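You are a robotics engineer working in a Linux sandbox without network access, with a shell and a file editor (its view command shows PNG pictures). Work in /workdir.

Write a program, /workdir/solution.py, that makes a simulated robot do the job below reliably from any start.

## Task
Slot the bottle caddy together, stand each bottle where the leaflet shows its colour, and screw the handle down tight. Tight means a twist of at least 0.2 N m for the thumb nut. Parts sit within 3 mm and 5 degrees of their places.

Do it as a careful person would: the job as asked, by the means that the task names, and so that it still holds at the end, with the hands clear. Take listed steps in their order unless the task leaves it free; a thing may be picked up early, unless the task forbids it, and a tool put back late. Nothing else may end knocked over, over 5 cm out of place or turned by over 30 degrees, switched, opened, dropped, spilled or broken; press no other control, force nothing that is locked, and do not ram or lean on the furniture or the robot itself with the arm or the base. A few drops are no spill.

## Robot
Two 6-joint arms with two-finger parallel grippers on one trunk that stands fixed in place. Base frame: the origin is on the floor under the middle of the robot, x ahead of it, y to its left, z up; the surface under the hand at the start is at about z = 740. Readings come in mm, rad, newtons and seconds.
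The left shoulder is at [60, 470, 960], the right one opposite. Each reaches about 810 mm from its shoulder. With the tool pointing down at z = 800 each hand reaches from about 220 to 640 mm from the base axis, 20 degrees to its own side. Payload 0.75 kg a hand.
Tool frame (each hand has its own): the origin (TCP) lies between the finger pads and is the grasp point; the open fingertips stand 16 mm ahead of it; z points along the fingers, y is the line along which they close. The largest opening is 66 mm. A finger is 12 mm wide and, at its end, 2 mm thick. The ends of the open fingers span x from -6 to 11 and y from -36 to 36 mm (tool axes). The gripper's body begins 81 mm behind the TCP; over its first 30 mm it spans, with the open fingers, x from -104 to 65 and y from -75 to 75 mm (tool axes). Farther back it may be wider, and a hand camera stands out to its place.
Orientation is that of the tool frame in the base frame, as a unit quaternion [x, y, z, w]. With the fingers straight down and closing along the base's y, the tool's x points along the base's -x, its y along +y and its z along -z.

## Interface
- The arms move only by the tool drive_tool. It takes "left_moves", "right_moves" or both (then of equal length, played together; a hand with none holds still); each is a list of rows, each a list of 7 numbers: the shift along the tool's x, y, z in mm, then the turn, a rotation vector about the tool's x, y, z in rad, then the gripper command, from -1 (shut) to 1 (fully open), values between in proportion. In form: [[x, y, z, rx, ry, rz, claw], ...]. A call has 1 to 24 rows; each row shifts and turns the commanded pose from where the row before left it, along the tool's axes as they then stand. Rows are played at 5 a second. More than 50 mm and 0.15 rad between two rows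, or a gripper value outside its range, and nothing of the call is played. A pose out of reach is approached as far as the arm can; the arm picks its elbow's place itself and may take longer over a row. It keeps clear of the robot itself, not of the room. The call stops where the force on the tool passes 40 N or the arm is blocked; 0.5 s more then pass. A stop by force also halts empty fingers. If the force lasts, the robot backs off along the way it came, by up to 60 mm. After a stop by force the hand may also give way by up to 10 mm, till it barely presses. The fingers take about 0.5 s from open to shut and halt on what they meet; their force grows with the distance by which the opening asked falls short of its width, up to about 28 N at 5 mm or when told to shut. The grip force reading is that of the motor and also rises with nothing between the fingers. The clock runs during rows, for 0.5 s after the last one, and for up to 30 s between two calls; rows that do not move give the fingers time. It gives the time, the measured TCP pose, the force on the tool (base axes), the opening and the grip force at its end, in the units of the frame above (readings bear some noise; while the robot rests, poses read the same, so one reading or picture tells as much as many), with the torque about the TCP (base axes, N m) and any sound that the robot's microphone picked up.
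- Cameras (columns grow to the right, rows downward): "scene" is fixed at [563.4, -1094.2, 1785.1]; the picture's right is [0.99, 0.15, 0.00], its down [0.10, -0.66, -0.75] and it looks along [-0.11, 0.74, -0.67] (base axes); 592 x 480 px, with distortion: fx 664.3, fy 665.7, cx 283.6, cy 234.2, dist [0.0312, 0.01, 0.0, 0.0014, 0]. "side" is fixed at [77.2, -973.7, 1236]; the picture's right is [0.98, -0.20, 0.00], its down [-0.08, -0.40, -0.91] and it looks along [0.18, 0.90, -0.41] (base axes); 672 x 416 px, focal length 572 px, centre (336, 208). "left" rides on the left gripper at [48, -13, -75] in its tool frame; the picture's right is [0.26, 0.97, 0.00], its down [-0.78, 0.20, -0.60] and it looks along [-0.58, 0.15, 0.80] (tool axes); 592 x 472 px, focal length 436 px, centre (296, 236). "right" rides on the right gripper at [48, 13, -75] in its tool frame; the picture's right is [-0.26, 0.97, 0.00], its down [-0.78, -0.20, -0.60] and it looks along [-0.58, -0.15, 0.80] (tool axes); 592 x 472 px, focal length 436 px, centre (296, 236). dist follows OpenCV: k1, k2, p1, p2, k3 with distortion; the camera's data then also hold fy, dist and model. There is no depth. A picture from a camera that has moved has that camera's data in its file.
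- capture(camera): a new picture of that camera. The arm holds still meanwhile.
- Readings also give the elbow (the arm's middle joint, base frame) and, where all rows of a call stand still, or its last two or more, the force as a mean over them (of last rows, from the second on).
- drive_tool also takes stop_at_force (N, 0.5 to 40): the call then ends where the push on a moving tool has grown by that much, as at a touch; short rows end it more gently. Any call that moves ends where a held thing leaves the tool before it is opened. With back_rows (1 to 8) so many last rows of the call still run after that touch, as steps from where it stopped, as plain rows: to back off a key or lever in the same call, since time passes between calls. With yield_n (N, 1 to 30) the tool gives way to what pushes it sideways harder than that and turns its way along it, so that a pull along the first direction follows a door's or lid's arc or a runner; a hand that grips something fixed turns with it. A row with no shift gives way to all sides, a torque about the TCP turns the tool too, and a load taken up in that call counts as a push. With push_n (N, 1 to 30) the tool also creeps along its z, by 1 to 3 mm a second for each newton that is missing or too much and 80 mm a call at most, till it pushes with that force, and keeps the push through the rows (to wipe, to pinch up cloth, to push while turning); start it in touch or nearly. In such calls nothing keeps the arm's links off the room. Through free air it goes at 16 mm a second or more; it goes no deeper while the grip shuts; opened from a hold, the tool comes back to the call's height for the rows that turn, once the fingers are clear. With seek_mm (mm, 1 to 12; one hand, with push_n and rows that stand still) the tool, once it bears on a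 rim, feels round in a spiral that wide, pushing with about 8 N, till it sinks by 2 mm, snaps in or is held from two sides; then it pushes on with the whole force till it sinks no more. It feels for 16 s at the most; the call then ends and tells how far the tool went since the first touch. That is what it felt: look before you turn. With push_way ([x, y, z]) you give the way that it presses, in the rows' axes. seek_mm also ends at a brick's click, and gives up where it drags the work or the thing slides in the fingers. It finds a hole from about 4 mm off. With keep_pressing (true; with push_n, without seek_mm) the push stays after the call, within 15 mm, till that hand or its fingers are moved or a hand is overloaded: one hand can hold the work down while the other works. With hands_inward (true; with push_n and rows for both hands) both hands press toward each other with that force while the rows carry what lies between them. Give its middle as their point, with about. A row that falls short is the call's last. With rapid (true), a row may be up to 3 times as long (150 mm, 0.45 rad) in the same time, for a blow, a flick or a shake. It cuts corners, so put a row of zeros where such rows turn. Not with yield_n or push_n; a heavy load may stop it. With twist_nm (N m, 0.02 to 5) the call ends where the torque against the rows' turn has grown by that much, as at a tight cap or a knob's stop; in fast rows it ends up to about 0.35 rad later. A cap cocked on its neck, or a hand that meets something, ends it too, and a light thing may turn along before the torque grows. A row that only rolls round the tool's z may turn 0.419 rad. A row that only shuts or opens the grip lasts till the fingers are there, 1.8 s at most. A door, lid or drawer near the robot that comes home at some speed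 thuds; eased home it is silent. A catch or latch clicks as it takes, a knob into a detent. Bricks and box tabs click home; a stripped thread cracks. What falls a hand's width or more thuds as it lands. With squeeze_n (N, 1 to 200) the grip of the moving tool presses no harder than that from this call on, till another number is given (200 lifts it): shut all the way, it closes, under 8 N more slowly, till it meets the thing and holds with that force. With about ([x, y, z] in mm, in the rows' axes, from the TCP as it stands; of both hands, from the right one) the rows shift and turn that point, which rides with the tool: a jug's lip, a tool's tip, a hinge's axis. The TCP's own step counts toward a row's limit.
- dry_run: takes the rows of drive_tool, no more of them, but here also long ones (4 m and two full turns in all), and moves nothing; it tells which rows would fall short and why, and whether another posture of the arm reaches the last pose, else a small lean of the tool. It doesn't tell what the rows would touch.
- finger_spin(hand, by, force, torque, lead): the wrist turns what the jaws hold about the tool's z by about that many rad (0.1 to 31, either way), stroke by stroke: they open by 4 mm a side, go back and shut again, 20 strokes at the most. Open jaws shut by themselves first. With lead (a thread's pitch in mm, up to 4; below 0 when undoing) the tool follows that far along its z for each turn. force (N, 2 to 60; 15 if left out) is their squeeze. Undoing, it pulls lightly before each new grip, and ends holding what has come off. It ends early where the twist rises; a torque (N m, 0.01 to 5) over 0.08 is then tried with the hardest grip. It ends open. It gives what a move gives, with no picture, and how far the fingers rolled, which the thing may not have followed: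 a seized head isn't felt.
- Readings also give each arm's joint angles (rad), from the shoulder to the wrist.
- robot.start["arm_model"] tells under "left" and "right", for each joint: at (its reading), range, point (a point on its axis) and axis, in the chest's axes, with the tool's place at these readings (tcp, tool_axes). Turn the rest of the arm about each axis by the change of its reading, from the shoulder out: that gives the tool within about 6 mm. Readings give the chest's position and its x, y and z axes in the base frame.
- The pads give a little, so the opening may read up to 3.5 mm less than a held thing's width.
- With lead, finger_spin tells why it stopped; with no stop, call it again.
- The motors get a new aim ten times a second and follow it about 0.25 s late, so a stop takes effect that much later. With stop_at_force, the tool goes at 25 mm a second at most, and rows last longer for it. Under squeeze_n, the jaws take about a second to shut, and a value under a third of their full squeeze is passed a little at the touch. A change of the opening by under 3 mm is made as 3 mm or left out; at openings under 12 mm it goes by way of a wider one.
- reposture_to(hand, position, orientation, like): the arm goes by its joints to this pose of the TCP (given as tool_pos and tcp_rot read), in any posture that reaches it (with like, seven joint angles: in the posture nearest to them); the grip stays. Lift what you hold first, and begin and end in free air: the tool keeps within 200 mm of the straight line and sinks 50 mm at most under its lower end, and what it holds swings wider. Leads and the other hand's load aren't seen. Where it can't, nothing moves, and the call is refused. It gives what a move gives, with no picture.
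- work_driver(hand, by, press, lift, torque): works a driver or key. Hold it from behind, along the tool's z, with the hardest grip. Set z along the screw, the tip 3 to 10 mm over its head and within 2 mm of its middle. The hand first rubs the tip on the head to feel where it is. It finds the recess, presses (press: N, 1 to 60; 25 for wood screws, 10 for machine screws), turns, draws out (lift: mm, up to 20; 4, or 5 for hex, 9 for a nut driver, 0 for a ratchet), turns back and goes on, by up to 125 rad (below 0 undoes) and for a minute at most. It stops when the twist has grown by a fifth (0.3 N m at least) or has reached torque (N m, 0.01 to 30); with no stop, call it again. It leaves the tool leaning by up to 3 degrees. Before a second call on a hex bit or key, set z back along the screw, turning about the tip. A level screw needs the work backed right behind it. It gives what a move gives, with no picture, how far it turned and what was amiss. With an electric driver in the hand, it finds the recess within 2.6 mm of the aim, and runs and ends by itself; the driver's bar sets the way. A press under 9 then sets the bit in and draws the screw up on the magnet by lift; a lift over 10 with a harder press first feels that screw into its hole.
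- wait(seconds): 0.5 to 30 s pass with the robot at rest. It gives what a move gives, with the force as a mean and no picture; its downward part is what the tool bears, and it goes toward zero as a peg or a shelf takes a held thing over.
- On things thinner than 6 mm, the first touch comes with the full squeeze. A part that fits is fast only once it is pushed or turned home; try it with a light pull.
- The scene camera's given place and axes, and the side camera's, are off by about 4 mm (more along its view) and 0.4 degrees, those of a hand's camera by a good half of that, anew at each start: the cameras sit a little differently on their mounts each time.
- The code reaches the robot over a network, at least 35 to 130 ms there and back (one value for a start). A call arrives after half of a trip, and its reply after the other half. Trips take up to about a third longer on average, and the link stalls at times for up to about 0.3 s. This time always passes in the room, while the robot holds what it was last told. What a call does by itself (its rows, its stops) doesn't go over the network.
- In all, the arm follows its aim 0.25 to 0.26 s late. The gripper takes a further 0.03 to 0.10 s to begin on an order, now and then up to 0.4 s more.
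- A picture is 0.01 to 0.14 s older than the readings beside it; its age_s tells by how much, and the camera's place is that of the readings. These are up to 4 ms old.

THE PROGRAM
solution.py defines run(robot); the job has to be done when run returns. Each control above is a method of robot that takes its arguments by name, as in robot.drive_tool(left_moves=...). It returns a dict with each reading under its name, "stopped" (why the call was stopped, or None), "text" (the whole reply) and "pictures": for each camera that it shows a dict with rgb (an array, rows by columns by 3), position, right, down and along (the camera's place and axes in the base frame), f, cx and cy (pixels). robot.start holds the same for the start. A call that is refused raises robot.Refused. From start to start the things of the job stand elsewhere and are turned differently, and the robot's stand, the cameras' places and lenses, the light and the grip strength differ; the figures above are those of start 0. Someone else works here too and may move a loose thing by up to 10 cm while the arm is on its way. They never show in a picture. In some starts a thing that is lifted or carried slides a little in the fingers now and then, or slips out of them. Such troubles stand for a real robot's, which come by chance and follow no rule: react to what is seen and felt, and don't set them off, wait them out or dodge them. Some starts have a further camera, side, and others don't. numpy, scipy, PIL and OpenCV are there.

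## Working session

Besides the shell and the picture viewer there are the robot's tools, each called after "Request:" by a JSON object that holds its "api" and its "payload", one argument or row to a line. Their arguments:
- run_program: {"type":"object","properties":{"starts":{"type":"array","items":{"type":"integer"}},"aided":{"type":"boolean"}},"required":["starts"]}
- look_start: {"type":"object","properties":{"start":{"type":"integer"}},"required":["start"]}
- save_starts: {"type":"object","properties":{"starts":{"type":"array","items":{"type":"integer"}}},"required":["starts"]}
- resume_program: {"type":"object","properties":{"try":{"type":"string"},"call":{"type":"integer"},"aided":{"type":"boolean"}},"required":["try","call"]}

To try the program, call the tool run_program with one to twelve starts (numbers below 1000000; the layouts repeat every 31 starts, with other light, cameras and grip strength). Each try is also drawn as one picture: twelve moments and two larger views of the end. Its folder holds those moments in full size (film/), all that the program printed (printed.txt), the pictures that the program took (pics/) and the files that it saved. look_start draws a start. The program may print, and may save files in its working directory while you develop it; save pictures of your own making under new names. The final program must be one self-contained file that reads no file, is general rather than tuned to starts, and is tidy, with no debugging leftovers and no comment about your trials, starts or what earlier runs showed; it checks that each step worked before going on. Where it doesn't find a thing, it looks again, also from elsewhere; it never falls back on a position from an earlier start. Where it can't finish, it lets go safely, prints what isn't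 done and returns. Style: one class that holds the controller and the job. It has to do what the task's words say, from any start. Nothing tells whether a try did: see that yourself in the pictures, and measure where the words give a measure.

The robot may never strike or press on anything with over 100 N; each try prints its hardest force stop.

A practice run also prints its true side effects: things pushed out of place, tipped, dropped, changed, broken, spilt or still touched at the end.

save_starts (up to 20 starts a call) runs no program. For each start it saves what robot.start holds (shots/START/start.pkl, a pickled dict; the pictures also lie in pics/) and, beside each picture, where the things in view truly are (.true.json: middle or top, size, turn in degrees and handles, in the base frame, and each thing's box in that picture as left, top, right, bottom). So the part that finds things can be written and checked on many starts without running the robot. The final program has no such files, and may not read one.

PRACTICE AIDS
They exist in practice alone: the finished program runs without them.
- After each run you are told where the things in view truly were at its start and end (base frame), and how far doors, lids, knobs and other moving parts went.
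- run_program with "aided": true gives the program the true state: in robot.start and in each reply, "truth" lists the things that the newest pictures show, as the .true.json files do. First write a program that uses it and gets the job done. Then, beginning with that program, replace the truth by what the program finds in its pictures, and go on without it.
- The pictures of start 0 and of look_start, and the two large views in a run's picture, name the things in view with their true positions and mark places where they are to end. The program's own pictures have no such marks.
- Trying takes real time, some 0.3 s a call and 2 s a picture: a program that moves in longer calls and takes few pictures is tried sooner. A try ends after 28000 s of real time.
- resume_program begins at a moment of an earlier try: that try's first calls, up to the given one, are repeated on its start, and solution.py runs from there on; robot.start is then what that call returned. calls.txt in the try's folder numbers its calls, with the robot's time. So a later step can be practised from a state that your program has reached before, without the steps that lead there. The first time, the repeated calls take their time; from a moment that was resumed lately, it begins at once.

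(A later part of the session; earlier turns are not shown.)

View /workdir/view/a.png

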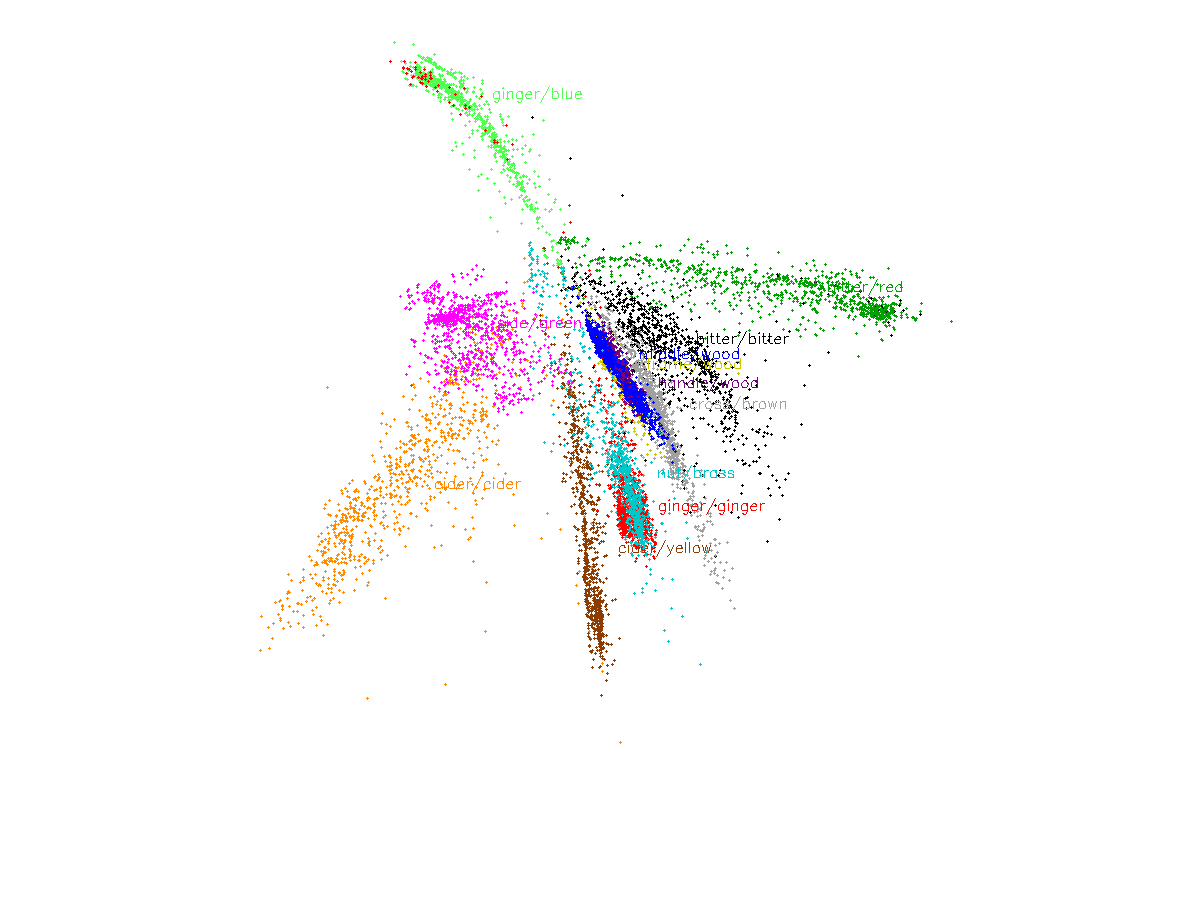

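```bash
cd /workdir && ls -la . src dev && cat src/a_geometry.py src/b_shapes.py
```

```text
.:
total 80
drwxr-xr-x  9 agent agent  4096 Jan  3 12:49 .
drwxr-xr-x 22 root  root   4096 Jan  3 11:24 ..
drwxr-xr-x  2 agent agent  4096 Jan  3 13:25 dev
drwxr-xr-x  2 agent agent  4096 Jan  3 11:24 pics
drwxr-xr-x 27 agent agent  4096 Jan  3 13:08 runs
drwxr-xr-x 42 agent agent  4096 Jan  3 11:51 shots
-rw-r--r--  1 agent agent 41101 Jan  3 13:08 solution.py
drwxr-xr-x  2 agent agent  4096 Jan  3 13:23 src
drwxr-xr-x  3 agent agent  4096 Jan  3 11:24 start0
drwxr-xr-x  2 agent agent  4096 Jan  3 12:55 view

dev:
total 4108
drwxr-xr-x 2 agent agent    4096 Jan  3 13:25 .
drwxr-xr-x 9 agent agent    4096 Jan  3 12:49 ..
-rw-r--r-- 1 agent agent    1560 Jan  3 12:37 an1.py
-rw-r--r-- 1 agent agent     568 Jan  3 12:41 an2.py
-rw-r--r-- 1 agent agent    1023 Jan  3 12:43 an3.py
-rw-r--r-- 1 agent agent     571 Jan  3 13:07 an4.py
-rw-r--r-- 1 agent agent     944 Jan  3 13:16 an5.py
-rw-r--r-- 1 agent agent    3580 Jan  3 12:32 base0.py
-rw-r--r-- 1 agent agent 2384275 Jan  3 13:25 col.pkl
-rw-r--r-- 1 agent agent    1859 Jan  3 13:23 col.py
-rw-r--r-- 1 agent agent    1098 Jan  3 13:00 cover.py
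-rw-r--r-- 1 agent agent    4983 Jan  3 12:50 dims.py
-rw-r--r-- 1 agent agent    3065 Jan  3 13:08 e_motion.old
-rw-r--r-- 1 agent agent    4774 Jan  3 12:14 fit1.pkl
-rw-r--r-- 1 agent agent    3263 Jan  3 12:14 fit1.py
-rw-r--r-- 1 agent agent    4460 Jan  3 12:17 fit2.pkl
-rw-r--r-- 1 agent agent    6099 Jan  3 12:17 fit2.py
-rw-r--r-- 1 agent agent    6217 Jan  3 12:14 geo0.py
-rw-r--r-- 1 agent agent    1419 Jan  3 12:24 lay.py
-rw-r--r-- 1 agent agent  248337 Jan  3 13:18 m0.pkl
-rw-r--r-- 1 agent agent  277139 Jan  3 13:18 m1.pkl
-rw-r--r-- 1 agent agent  217456 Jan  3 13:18 m2.pkl
-rw-r--r-- 1 agent agent  247529 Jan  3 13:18 m4.pkl
-rw-r--r-- 1 agent agent  280258 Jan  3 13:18 m5.pkl
-rw-r--r-- 1 agent agent  240178 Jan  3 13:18 m6.pkl
-rw-r--r-- 1 agent agent     373 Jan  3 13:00 mk.py
-rw-r--r-- 1 agent agent    2234 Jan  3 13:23 off.py
-rw-r--r-- 1 agent agent    1452 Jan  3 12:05 p1.py
-rw-r--r-- 1 agent agent    1028 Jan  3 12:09 p2.py
-rw-r--r-- 1 agent agent     420 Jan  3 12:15 p3.py
-rw-r--r-- 1 agent agent    1695 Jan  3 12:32 p4.py
-rw-r--r-- 1 agent agent    1290 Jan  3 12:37 p5.py
-rw-r--r-- 1 agent agent    1981 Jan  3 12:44 p6.py
-rw-r--r-- 1 agent agent    2281 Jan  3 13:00 p7.py
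-rw-r--r-- 1 agent agent    1569 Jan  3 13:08 p8.py
-rw-r--r-- 1 agent agent    1446 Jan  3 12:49 rect.py
-rw-r--r-- 1 agent agent     545 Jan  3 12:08 sheet.py
-rw-r--r-- 1 agent agent     819 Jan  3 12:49 t1.py
-rw-r--r-- 1 agent agent    1715 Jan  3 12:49 t2.py
-rw-r--r-- 1 agent agent    4912 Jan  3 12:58 t3.pkl
-rw-r--r-- 1 agent agent     468 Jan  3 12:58 t3.py
-rw-r--r-- 1 agent agent     196 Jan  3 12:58 t4.pkl
-rw-r--r-- 1 agent agent     661 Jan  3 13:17 t4.py
-rw-r--r-- 1 agent agent    1105 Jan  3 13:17 t5.py
-rw-r--r-- 1 agent agent    2871 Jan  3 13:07 t6.py
-rw-r--r-- 1 agent agent     803 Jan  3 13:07 t7.py
-rw-r--r-- 1 agent agent    1284 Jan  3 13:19 t8.py
-rw-r--r-- 1 agent agent    1062 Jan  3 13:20 t9.py
-rw-r--r-- 1 agent agent   99612 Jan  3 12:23 truth.pkl

src:
total 52
drwxr-xr-x 2 agent agent  4096 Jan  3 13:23 .
drwxr-xr-x 9 agent agent  4096 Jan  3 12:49 ..
-rw-r--r-- 1 agent agent  5836 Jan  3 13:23 a_geometry.py
-rw-r--r-- 1 agent agent 12271 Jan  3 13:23 b_shapes.py
-rw-r--r-- 1 agent agent 10544 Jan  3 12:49 c_vision.py
-rw-r--r-- 1 agent agent 11038 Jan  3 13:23 d_filter.py
"""Slots the bottle caddy together, fills it as the leaflet shows, and screws the handle down.

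The hand cameras match shape models to their pictures. One Kalman filter holds the places of all
things together with the errors of both arms, so that each look improves both. Lengths are in mm.
"""
from functools import cache
from itertools import product
from types import SimpleNamespace

import cv2
import numpy as np
from numpy.linalg import inv, norm
from scipy.sparse.csgraph import dijkstra
from scipy.spatial import ConvexHull
from scipy.spatial.transform import Rotation

TABLE = 740.0
HANDS = ("left", "right")
OTHER = {"left": "right", "right": "left"}
SIDE = {"left": 1, "right": -1}
JOINT_SIGNS = {"left": np.array([-1, 1, 1, -1, 1, -1]), "right": np.ones(6)}
UPPER_ARM, ELBOW_BEND, FOREARM, HAND = np.hypot(59.55, 300), np.arctan2(59.55, 300), 300.0, 199.7
JOINT_LOW = np.array([-2.2, -1.3, 0.42, -2.6, 0.2, -2.96])
JOINT_HIGH = np.array([2.2, 1.17, 2.75, 2.6, 2.14, 2.96])
STIFFNESS = np.array([43.0, 290, 200, 12, 130, 10])
OPENING = 66.0
DEG = np.pi / 180
UP = np.array([0.0, 0, 1])


# ---------------------------------------------------------------- poses and kinematics

def pose(x=0.0, y=0.0, z=0.0, yaw=0.0, pitch=0.0, roll=0.0):
    """The pose at a place, turned about z, then about its own y, then about its own x."""
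    (cz, cy, cx), (sz, sy, sx) = np.cos([yaw, pitch, roll]), np.sin([yaw, pitch, roll])
    return np.array([[cz * cy, cz * sy * sx - sz * cx, cz * sy * cx + sz * sx, x],
                     [sz * cy, sz * sy * sx + cz * cx, sz * sy * cx - cz * sx, y],
                     [-sy, cy * sx, cy * cx, z],
                     [0, 0, 0, 1]])


def assemble(turn, place):
    out = np.eye(4)
    out[:3, :3], out[:3, 3] = turn, place
    return out


def step_pose(step):
    """The pose after a shift step[:3] and a turn by the rotation vector step[3:]."""
    return assemble(Rotation.from_rotvec(step[3:]).as_matrix(), step[:3])


def step_between(first, second):
    change = inv(first) @ second
    return np.r_[change[:3, 3], Rotation.from_matrix(change[:3, :3]).as_rotvec()]


def blend(first, second, part):
    return first @ step_pose(step_between(first, second) * part)


def raised(at, height):
    return pose(z=height) @ at


def carry(at, points):
    return np.asarray(points) @ at[:3, :3].T + at[:3, 3]


def heading(at):
    return np.arctan2(at[1, 0], at[0, 0])


def tilt(at):
    return np.arccos(np.clip(at[2, 2], -1, 1))


def wrap(angle, period=2 * np.pi):
    return (angle + period / 2) % period - period / 2


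def unit(vectors):
    return vectors / (norm(vectors, axis=-1, keepdims=True) + 1e-12)


def adjoint(at):
    """Takes a small step in a pose's own axes to a twist about the origin."""
    turn = at[:3, :3]
    return np.block([[turn, np.cross(at[:3, 3], turn.T).T], [np.zeros((3, 3)), turn]])


def pointing(yaw, lean=0.0, roll=0.0):
    """A tool that points down with its camera facing yaw, its fingers leaning that way by lean."""
    return pose(yaw=yaw, pitch=-lean, roll=roll) @ pose(pitch=np.pi)


def shoulder(hand):
    return pose(60, 470 * SIDE[hand], 960)


def links(root, q):
    """The frame at each joint, from the shoulder at root out, and last the tool."""
    base = root @ pose(yaw=q[0])
    upper = base @ pose(pitch=q[1] + ELBOW_BEND)
    fore = upper @ pose(z=UPPER_ARM, pitch=q[2] - ELBOW_BEND)
    rolled = fore @ pose(z=FOREARM, yaw=q[3])
    wrist = rolled @ pose(pitch=q[4])
    return base, upper, fore, rolled, wrist, wrist @ pose(z=HAND, yaw=q[5])


def forward(root, q):
    return links(root, q)[5]


def joint_twists(root, q):
    frames = links(root, q)
    axes = np.array([frame[:3, axis] for frame, axis in zip(frames, (2, 1, 1, 2, 1, 2))])
    return np.hstack([np.cross([frame[:3, 3] for frame in frames], axes), axes]).T


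def inverse(root, tool):
    """Joint angles for a tool pose; beyond reach they stretch the arm toward it."""
    tool = inv(root) @ tool
    wrist = tool[:3, 3] - HAND * tool[:3, 2]
    bend = np.arccos(np.clip((wrist @ wrist - UPPER_ARM ** 2 - FOREARM ** 2) / (2 * UPPER_ARM * FOREARM), -1, 1))
    swing = np.arctan2(wrist[1], wrist[0])
    rise = (np.arctan2(np.hypot(wrist[0], wrist[1]), wrist[2])
            - np.arctan2(FOREARM * np.sin(bend), UPPER_ARM + FOREARM * np.cos(bend)))
    rest = pose(yaw=swing, pitch=rise + bend)[:3, :3].T @ tool[:3, :3]
    return np.array([swing, rise - ELBOW_BEND, bend + ELBOW_BEND, np.arctan2(rest[1, 2], rest[0, 2]),
                     np.arccos(np.clip(rest[2, 2], -1, 1)), np.arctan2(rest[2, 1], -rest[2, 0])])


def slack(q):
    """How far the joint angles stay inside their working range."""
    return min((q - JOINT_LOW).min(), (JOINT_HIGH - q).min())


def stretch_cost(root, tools):
    """What it costs to hold each tool pose for the arm's stretch alone: nothing near by, much at its limit."""
    stretch = norm(tools[..., :3, 3] - HAND * tools[..., :3, 2] - root[:3, 3], axis=-1)
    return np.maximum(stretch - 540, 0) ** 2 / 900 + np.where(stretch > 598, 1000, 0)


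def lead(q, way, force):
    """How far the joints' commands have to lead for weight, for friction and for a force of the tool."""
    root = np.eye(4)
    place = forward(root, q)[:3, 3]
    reach = norm(place[:2])
    weight, friction = np.array([0, 0.039 * reach, 9, 0, 0, 0]), np.array([1.5, 0.028 * reach, 8, 2, 4, 2.5])
    return (way * friction - weight + joint_twists(root, q).T @ np.r_[force, np.cross(place, force)] / STIFFNESS) / 1000


def eased(length):
    """The parts of the way at each row of a move that starts and ends gently, by at most 1 / length a row."""
    count = int(length) + min(3, 1 + int(2 * length))
    speeds = np.minimum(np.minimum(np.arange(1, count + 1), np.arange(count, 0, -1)), 2.5)
    return np.cumsum(speeds) / speeds.sum()


# ---------------------------------------------------------------- shapes

def prism(outline, axis, low, high):
    outline = np.array(outline, float)
    return np.vstack([np.insert(outline, axis, low, 1), np.insert(outline, axis, high, 1)])


def box(x0, x1, y0, y1, z0, z1):
    return prism([(x0, y0), (x1, y0), (x1, y1), (x0, y1)], 2, z0, z1)


def ring(x, y, radius, z, count):
    angle = np.arange(count) * 2 * np.pi / count
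    return np.c_[x + radius * np.cos(angle), y + radius * np.sin(angle), np.full(count, z)]


def facets(corners):
    planes = ConvexHull(corners).equations
    return planes[np.unique(planes.round(4) + 0.0, axis=0, return_index=True)[1]]


def depths(planes, points):
    """Signed distance, never too large, from each point to the nearest of some convex pieces."""
    return (planes[:, :, :3] @ points.T + planes[:, :, 3:]).max(1).min(0)


def solid(pieces=(), turned=(), rims=(), step=3.0, grain=11.0):
    """A shape of convex pieces, turned parts (x, y, profile of radius and height) and sharp rims.

    It holds planes for hiding and clearance, samples of its edges and outlines, and skin points.
    """
    rng = np.random.default_rng(0)
    frusta, outline = [], []
    for x, y, profile in turned:
        for (r0, z0), (r1, z1) in zip(profile, profile[1:]):
            if z1 > z0:
                frusta.append(np.vstack([ring(x, y, r0, z0, 12), ring(x, y, r1, z1, 12)]))
                count = round(np.hypot(r1 - r0, z1 - z0) / step)
                outline += [(x, y, r0 + (r1 - r0) * part, z0 + (z1 - z0) * part, (r0 - r1) / (z1 - z0))
                            for part in (np.arange(count) + 0.5) / max(count, 1)]
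    hulls = [*pieces, *frusta]
    planes = [facets(corners) for corners in hulls]
    points, ways = [np.zeros((0, 3))], [np.zeros((0, 3))]
    for corners, faces in zip(pieces, planes):
        on = np.abs(corners @ faces[:, :3].T + faces[:, 3]) < 1e-4
        for i, j in zip(*np.nonzero(np.triu(on.astype(int) @ on.T >= 2, 1))):
            count = int(norm(corners[j] - corners[i]) / step)
            points.append(corners[i] + np.outer(np.arange(count) + 0.5, corners[j] - corners[i]) / max(count, 1))
            ways.append(np.tile(unit(corners[j] - corners[i]), (count, 1)))
    most = max(map(len, planes))
    planes = np.array([np.resize(faces, (most, 4)) for faces in planes])
    points, ways = np.vstack(points), np.vstack(ways)
    side = unit(np.cross(ways, [0.3, 0.5, 0.81]))
    buried = [depths(planes, points + 0.3 * (side * np.cos(a) + np.cross(ways, side) * np.sin(a))) < 1e-6
              for a in np.arange(0, 360, 10) * DEG]
    sharp = np.mean(buried, 0) < 0.45
    points, ways = points[sharp], ways[sharp]
    for x, y, radius, z in rims:
        circle = ring(x, y, radius, z, max(12, int(2 * np.pi * radius / step)))
        points, ways = np.vstack([points, circle]), np.vstack([ways, unit(np.cross(UP, circle - [x, y, z]))])
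    skin = []
    for corners in hulls:
        triangles = corners[ConvexHull(corners).simplices]
        areas = norm(np.cross(triangles[:, 1] - triangles[:, 0], triangles[:, 2] - triangles[:, 0]), axis=1) / 2
        chosen = np.searchsorted(np.cumsum(areas), np.arange(grain ** 2 / 2, areas.sum(), grain ** 2))
        skin.append(np.einsum("nk,nki->ni", rng.dirichlet([1, 1, 1], len(chosen)), triangles[chosen]))
    corners = np.vstack(hulls)
    middle = (corners.min(0) + corners.max(0)) / 2
    skin = rng.permutation(np.vstack(skin))
    return SimpleNamespace(planes=planes, points=points, ways=ways, outline=np.reshape(outline, (-1, 5)), skin=skin,
                           hulls=hulls, corners=corners, low=corners.min(0), high=corners.max(0), middle=middle,
                           radius=norm(corners - middle, axis=1).max(), paints=[], halo=[],
                           feelers=np.vstack([skin, corners, points[::max(1, int(grain / step))]]))


def painted(shape, *paints, halo=()):
    """Adds colour probes, each a paint with the heights between which it lies, and points that lack the first."""
    shape.halo = halo
    for name, low, high in paints:
        points = shape.middle + 0.9 * (shape.skin - shape.middle) if shape.radius < 40 else shape.skin
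        shape.paints.append((name, points[(points[:, 2] >= low) & (points[:, 2] <= high)][:60]))
    return shape


FEET, FLOOR, CLEAT_TOP, WALL_TOP, STUD_TOP, STUD_X = 3.3, 11.3, 75.8, 165.0, 188.0, 111.0
CELL, BOARD_HEIGHT, HANDLE_HEIGHT, NUT_HEIGHT, BOTTLE_HEIGHT = 68.0, 62.0, 14.5, 14.0, 145.0
STAND_PITCH, STAND_FLOOR = 38.0, 8.0
BOARDS = ("middle", "side", "cross")
BOTTLES = {"cider": "yellow", "bitter": "red", "ginger": "blue"}
ROUND = (*BOTTLES, "nut")


def frame_shape():
    pieces = [box(-117, 117, -82, 82, FEET, FLOOR)]
    gable = [(-82, FLOOR), (82, FLOOR), (82, CLEAT_TOP), (18, WALL_TOP), (-18, WALL_TOP), (-82, CLEAT_TOP)]
    for end in (-1, 1):
        pieces.append(prism(gable, 0, end * 105, end * 117))
        for side, (a, b) in product((-1, 1), ((3.4, CELL - 3.4), (CELL + 3.4, 82))):
            cleat = np.vstack([box(99, 105, a, b, FLOOR, CLEAT_TOP - 4),
                               box(101.1, 105, a + 2.5, b - 2.5, CLEAT_TOP, CLEAT_TOP)[:4]])
            pieces.append(cleat * [end, side, 1])
    studs = [(end * STUD_X, 0, [(2.9, WALL_TOP), (2.9, STUD_TOP - 4), (2.2, STUD_TOP)]) for end in (-1, 1)]
    return painted(solid(pieces, studs, grain=14), ("wood", 0, WALL_TOP))


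def board_shape(kind):
    """A board with its origin under its middle. Cross boards are slotted from below, others from above."""
    cross = kind == "cross"
    half, slots = (81.8, (-CELL, 0, CELL)) if cross else (104.4, (-CELL / 2, CELL / 2))
    cuts = [-half, *(slot + way * 3.65 for slot in slots for way in (-1, 1)), half]
    outlines = [[(a + 2.4, 62), (b - 2.4, 62), (b, 59.3), (b, 30.6), (a, 30.6), (a, 59.3)]
                for a, b in zip(cuts[::2], cuts[1::2])]
    outlines.append([(-half, 30.6), (half, 30.6), (half, 2.6), (half - 2.4, 0), (2.4 - half, 0), (-half, 2.6)])
    pieces = [prism([(x, BOARD_HEIGHT - z if cross else z) for x, z in outline], 1, -3, 3) for outline in outlines]
    return painted(solid(pieces), ({"cross": "brown", "side": "green", "middle": "wood"}[kind], 40, 60))


def stand_shape():
    ribs = [box(-70, 70, k * STAND_PITCH + side * 3.75, k * STAND_PITCH + side * 9.75, STAND_FLOOR, 22)
            for k in range(-2, 3) for side in (-1, 1)]
    return solid([box(-70, 70, -92, 92, 0, STAND_FLOOR), *ribs], grain=25)


def bottle_shape(kind):
    profile = [(26, 0), (27.8, 4), (28, 86), (26.8, 94), (24.1, 102), (14.7, 118), (13.1, 126), (12.4, 137.5),
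               (14.9, 137.5), (14.2, 143), (12.5, BOTTLE_HEIGHT)]
    shape = solid([], [(0, 0, profile)], [(0, 0, 26.4, 1), (0, 0, 14.9, 137.8), (0, 0, 13.5, 144)], 2.5, 9)
    return painted(shape, (BOTTLES[kind], 139, 146), (kind, 80, 115), halo=ring(0, 0, 27, 141, 12))


@cache
def shape_of(kind):
    if kind in BOTTLES:
        return bottle_shape(kind)
    if kind in BOARDS:
        return board_shape(kind)
    if kind == "handle":
        holes = [(end * STUD_X, 0, 3.7, z) for end in (-1, 1) for z in (0, HANDLE_HEIGHT)]
        halo = np.array(list(product(range(-110, 111, 44), (-30, 30), [7])))
        return painted(solid([box(-124, 124, -12, 12, 0, HANDLE_HEIGHT)], rims=holes), ("wood", 1, 16), halo=halo)
    if kind == "nut":
        rims = [(0, 0, 12.4, NUT_HEIGHT), (0, 0, 3.1, NUT_HEIGHT), (0, 0, 12.6, 5)]
        shape = solid([], [(0, 0, [(7, 0), (7, 5), (12.9, 5), (12.9, NUT_HEIGHT)])], rims, 1.5, 6)
        return painted(shape, ("brass", 5, 15), halo=ring(0, 0, 26, 9, 12))
    if kind == "leaflet":
        return solid([prism([(0, 0), (150, 263), (153, 261), (3, 0)], 1, -210, 210)], step=6, grain=40)
    if kind == "room":
        housings = [box(-20, 140, side * 390, side * 550, 833, 990) for side in (-1, 1)]
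        return solid([box(0, 1000, -900, 900, 500, TABLE - 4), box(-200, 175, -800, 800, 500, 835), *housings],
                     step=2000, grain=500)
    return {"frame": frame_shape, "stand": stand_shape}[kind]()


def joined(parts):
    """One shape of several that have flat faces, each given with its pose."""
    whole = solid([carry(at, hull) for shape, at in parts for hull in shape.hulls], step=4, grain=40)
    whole.paints = [(name, carry(at, points[:30])) for shape, at in parts for name, points in shape.paints]
    return whole


@cache
def finger_shape(side):
    """A finger with its pad in the plane y = 0, and the edges of it that its own camera sees."""
    def section(z, x0, x1, y0, y1):
        return box(x0, x1, side * y0, side * y1, z, z)[:4]
    waist, heel = section(-12, -12, 14, 0, 14), section(-50, -25, 22, 6, 30)
    shape = solid([np.vstack([section(16, -2, 8.5, 0, 2.5), waist]), np.vstack([waist, heel]),
                   np.vstack([heel, section(-81, -18, 18, 8, 30)])], step=8, grain=12)
    lines = [((8.554, 2.94, 14), (15.853, 18.403, -22), 24), ((-2.246, 0.109, 14), (-17.305, 4.27, -28), 24),
             ((4, -0.087, 15.857), (-3, -0.029, 15.62), 6)]
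    shape.marks = np.vstack([np.linspace(a, b, count) for a, b, count in lines]) * [1, side, 1]
    shape.mark_ways = unit(np.vstack([[np.subtract(b, a)] * count for a, b, count in lines]) * [1, side, 1])
    return shape


@cache
def arm_shapes(hand):
    """Upper arm, forearm, wrist and gripper body, in the frames that links() gives."""
    y = -13 * SIDE[hand]
    gripper = [box(-20, 18, -75, 75, -102, -76), box(-26, 22, -26, 26, -150, -102),
               box(-106, -26, -25, 25, -142, -94), box(18, 65, y - 12, y + 12, -94, -71)]
    return [solid(pieces, step=grain, grain=grain) for pieces, grain in (
        ([box(-70, 30, -35, 35, 0, 330)], 60), ([box(-25, 25, -35, 35, -25, 300)], 30),
        ([box(-28, 28, -32, 32, -25, 50)], 20), (gripper, 14))]


def arm_parts(hand, root, q, width):
    """The shapes of an arm with their poses, the two fingers and the gripper's body last."""
    frames, shapes = links(root, q), arm_shapes(hand)
    fingers = [(finger_shape(side), frames[5] @ pose(y=side * width / 2)) for side in (-1, 1)]
    return [*zip(shapes, (frames[1], frames[2], frames[4])), *fingers, (shapes[3], frames[5])]


def hides(shape, points, eye, margin=-0.08):
    """Which points the shape hides from the eye, all given in the shape's own frame."""
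    ray = eye - points
    along = np.clip(((shape.middle - points) * ray).sum(1) / (ray * ray).sum(1), 0, 1)
    hidden = norm(points + along[:, None] * ray - shape.middle, axis=1) < shape.radius + 2
    if hidden.any():
        near = shape.planes[:, :, :3] @ points[hidden].T + shape.planes[:, :, 3:] - margin
        far = (shape.planes[:, :, :3] @ eye + shape.planes[:, :, 3] - margin)[:, :, None]
        crossing = near / (near - far + 1e-12)
        enter = np.where(near > 0, np.where(far > 0, 2, crossing), 0).max(1)
        leave = np.where((far > 0) & (near <= 0), crossing, 1).min(1)
        hidden[hidden] = (enter < leave).any(0)
    return hidden


def distance(shape, at, points, enough):
    """The least distance from points to a shape at a pose, up to enough."""
    local = (points - at[:3, 3]) @ at[:3, :3]
    bounds = np.maximum(shape.low - local, local - shape.high).max(1)
    close = bounds < max(enough, 0)
    return min(enough, np.maximum(depths(shape.planes, local[close]), bounds[close]).min()) if close.any() else enough


def clearance(parts, obstacles, enough=50.0):
    """The least distance, up to enough, from parts (shape, pose) to obstacles (shape, pose, allowance)."""
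    middles = np.array([carry(at, shape.middle) for shape, at in parts])
    radii = np.array([shape.radius for shape, _ in parts])
    feelers = [carry(at, shape.feelers) for shape, at in parts]
    least = enough
    for shape, at, allowance in obstacles:
        local = (middles - at[:3, 3]) @ at[:3, :3]
        gaps = norm(np.maximum(np.maximum(shape.low - local, local - shape.high), 0), axis=1) - radii
        for index in np.nonzero(gaps - allowance < least)[0]:
            gap = distance(shape, at, feelers[index], least + allowance)
            if gap < 20:
                gap = distance(*parts[index], carry(at, shape.corners), gap)
            least = gap - allowance
    return least
```

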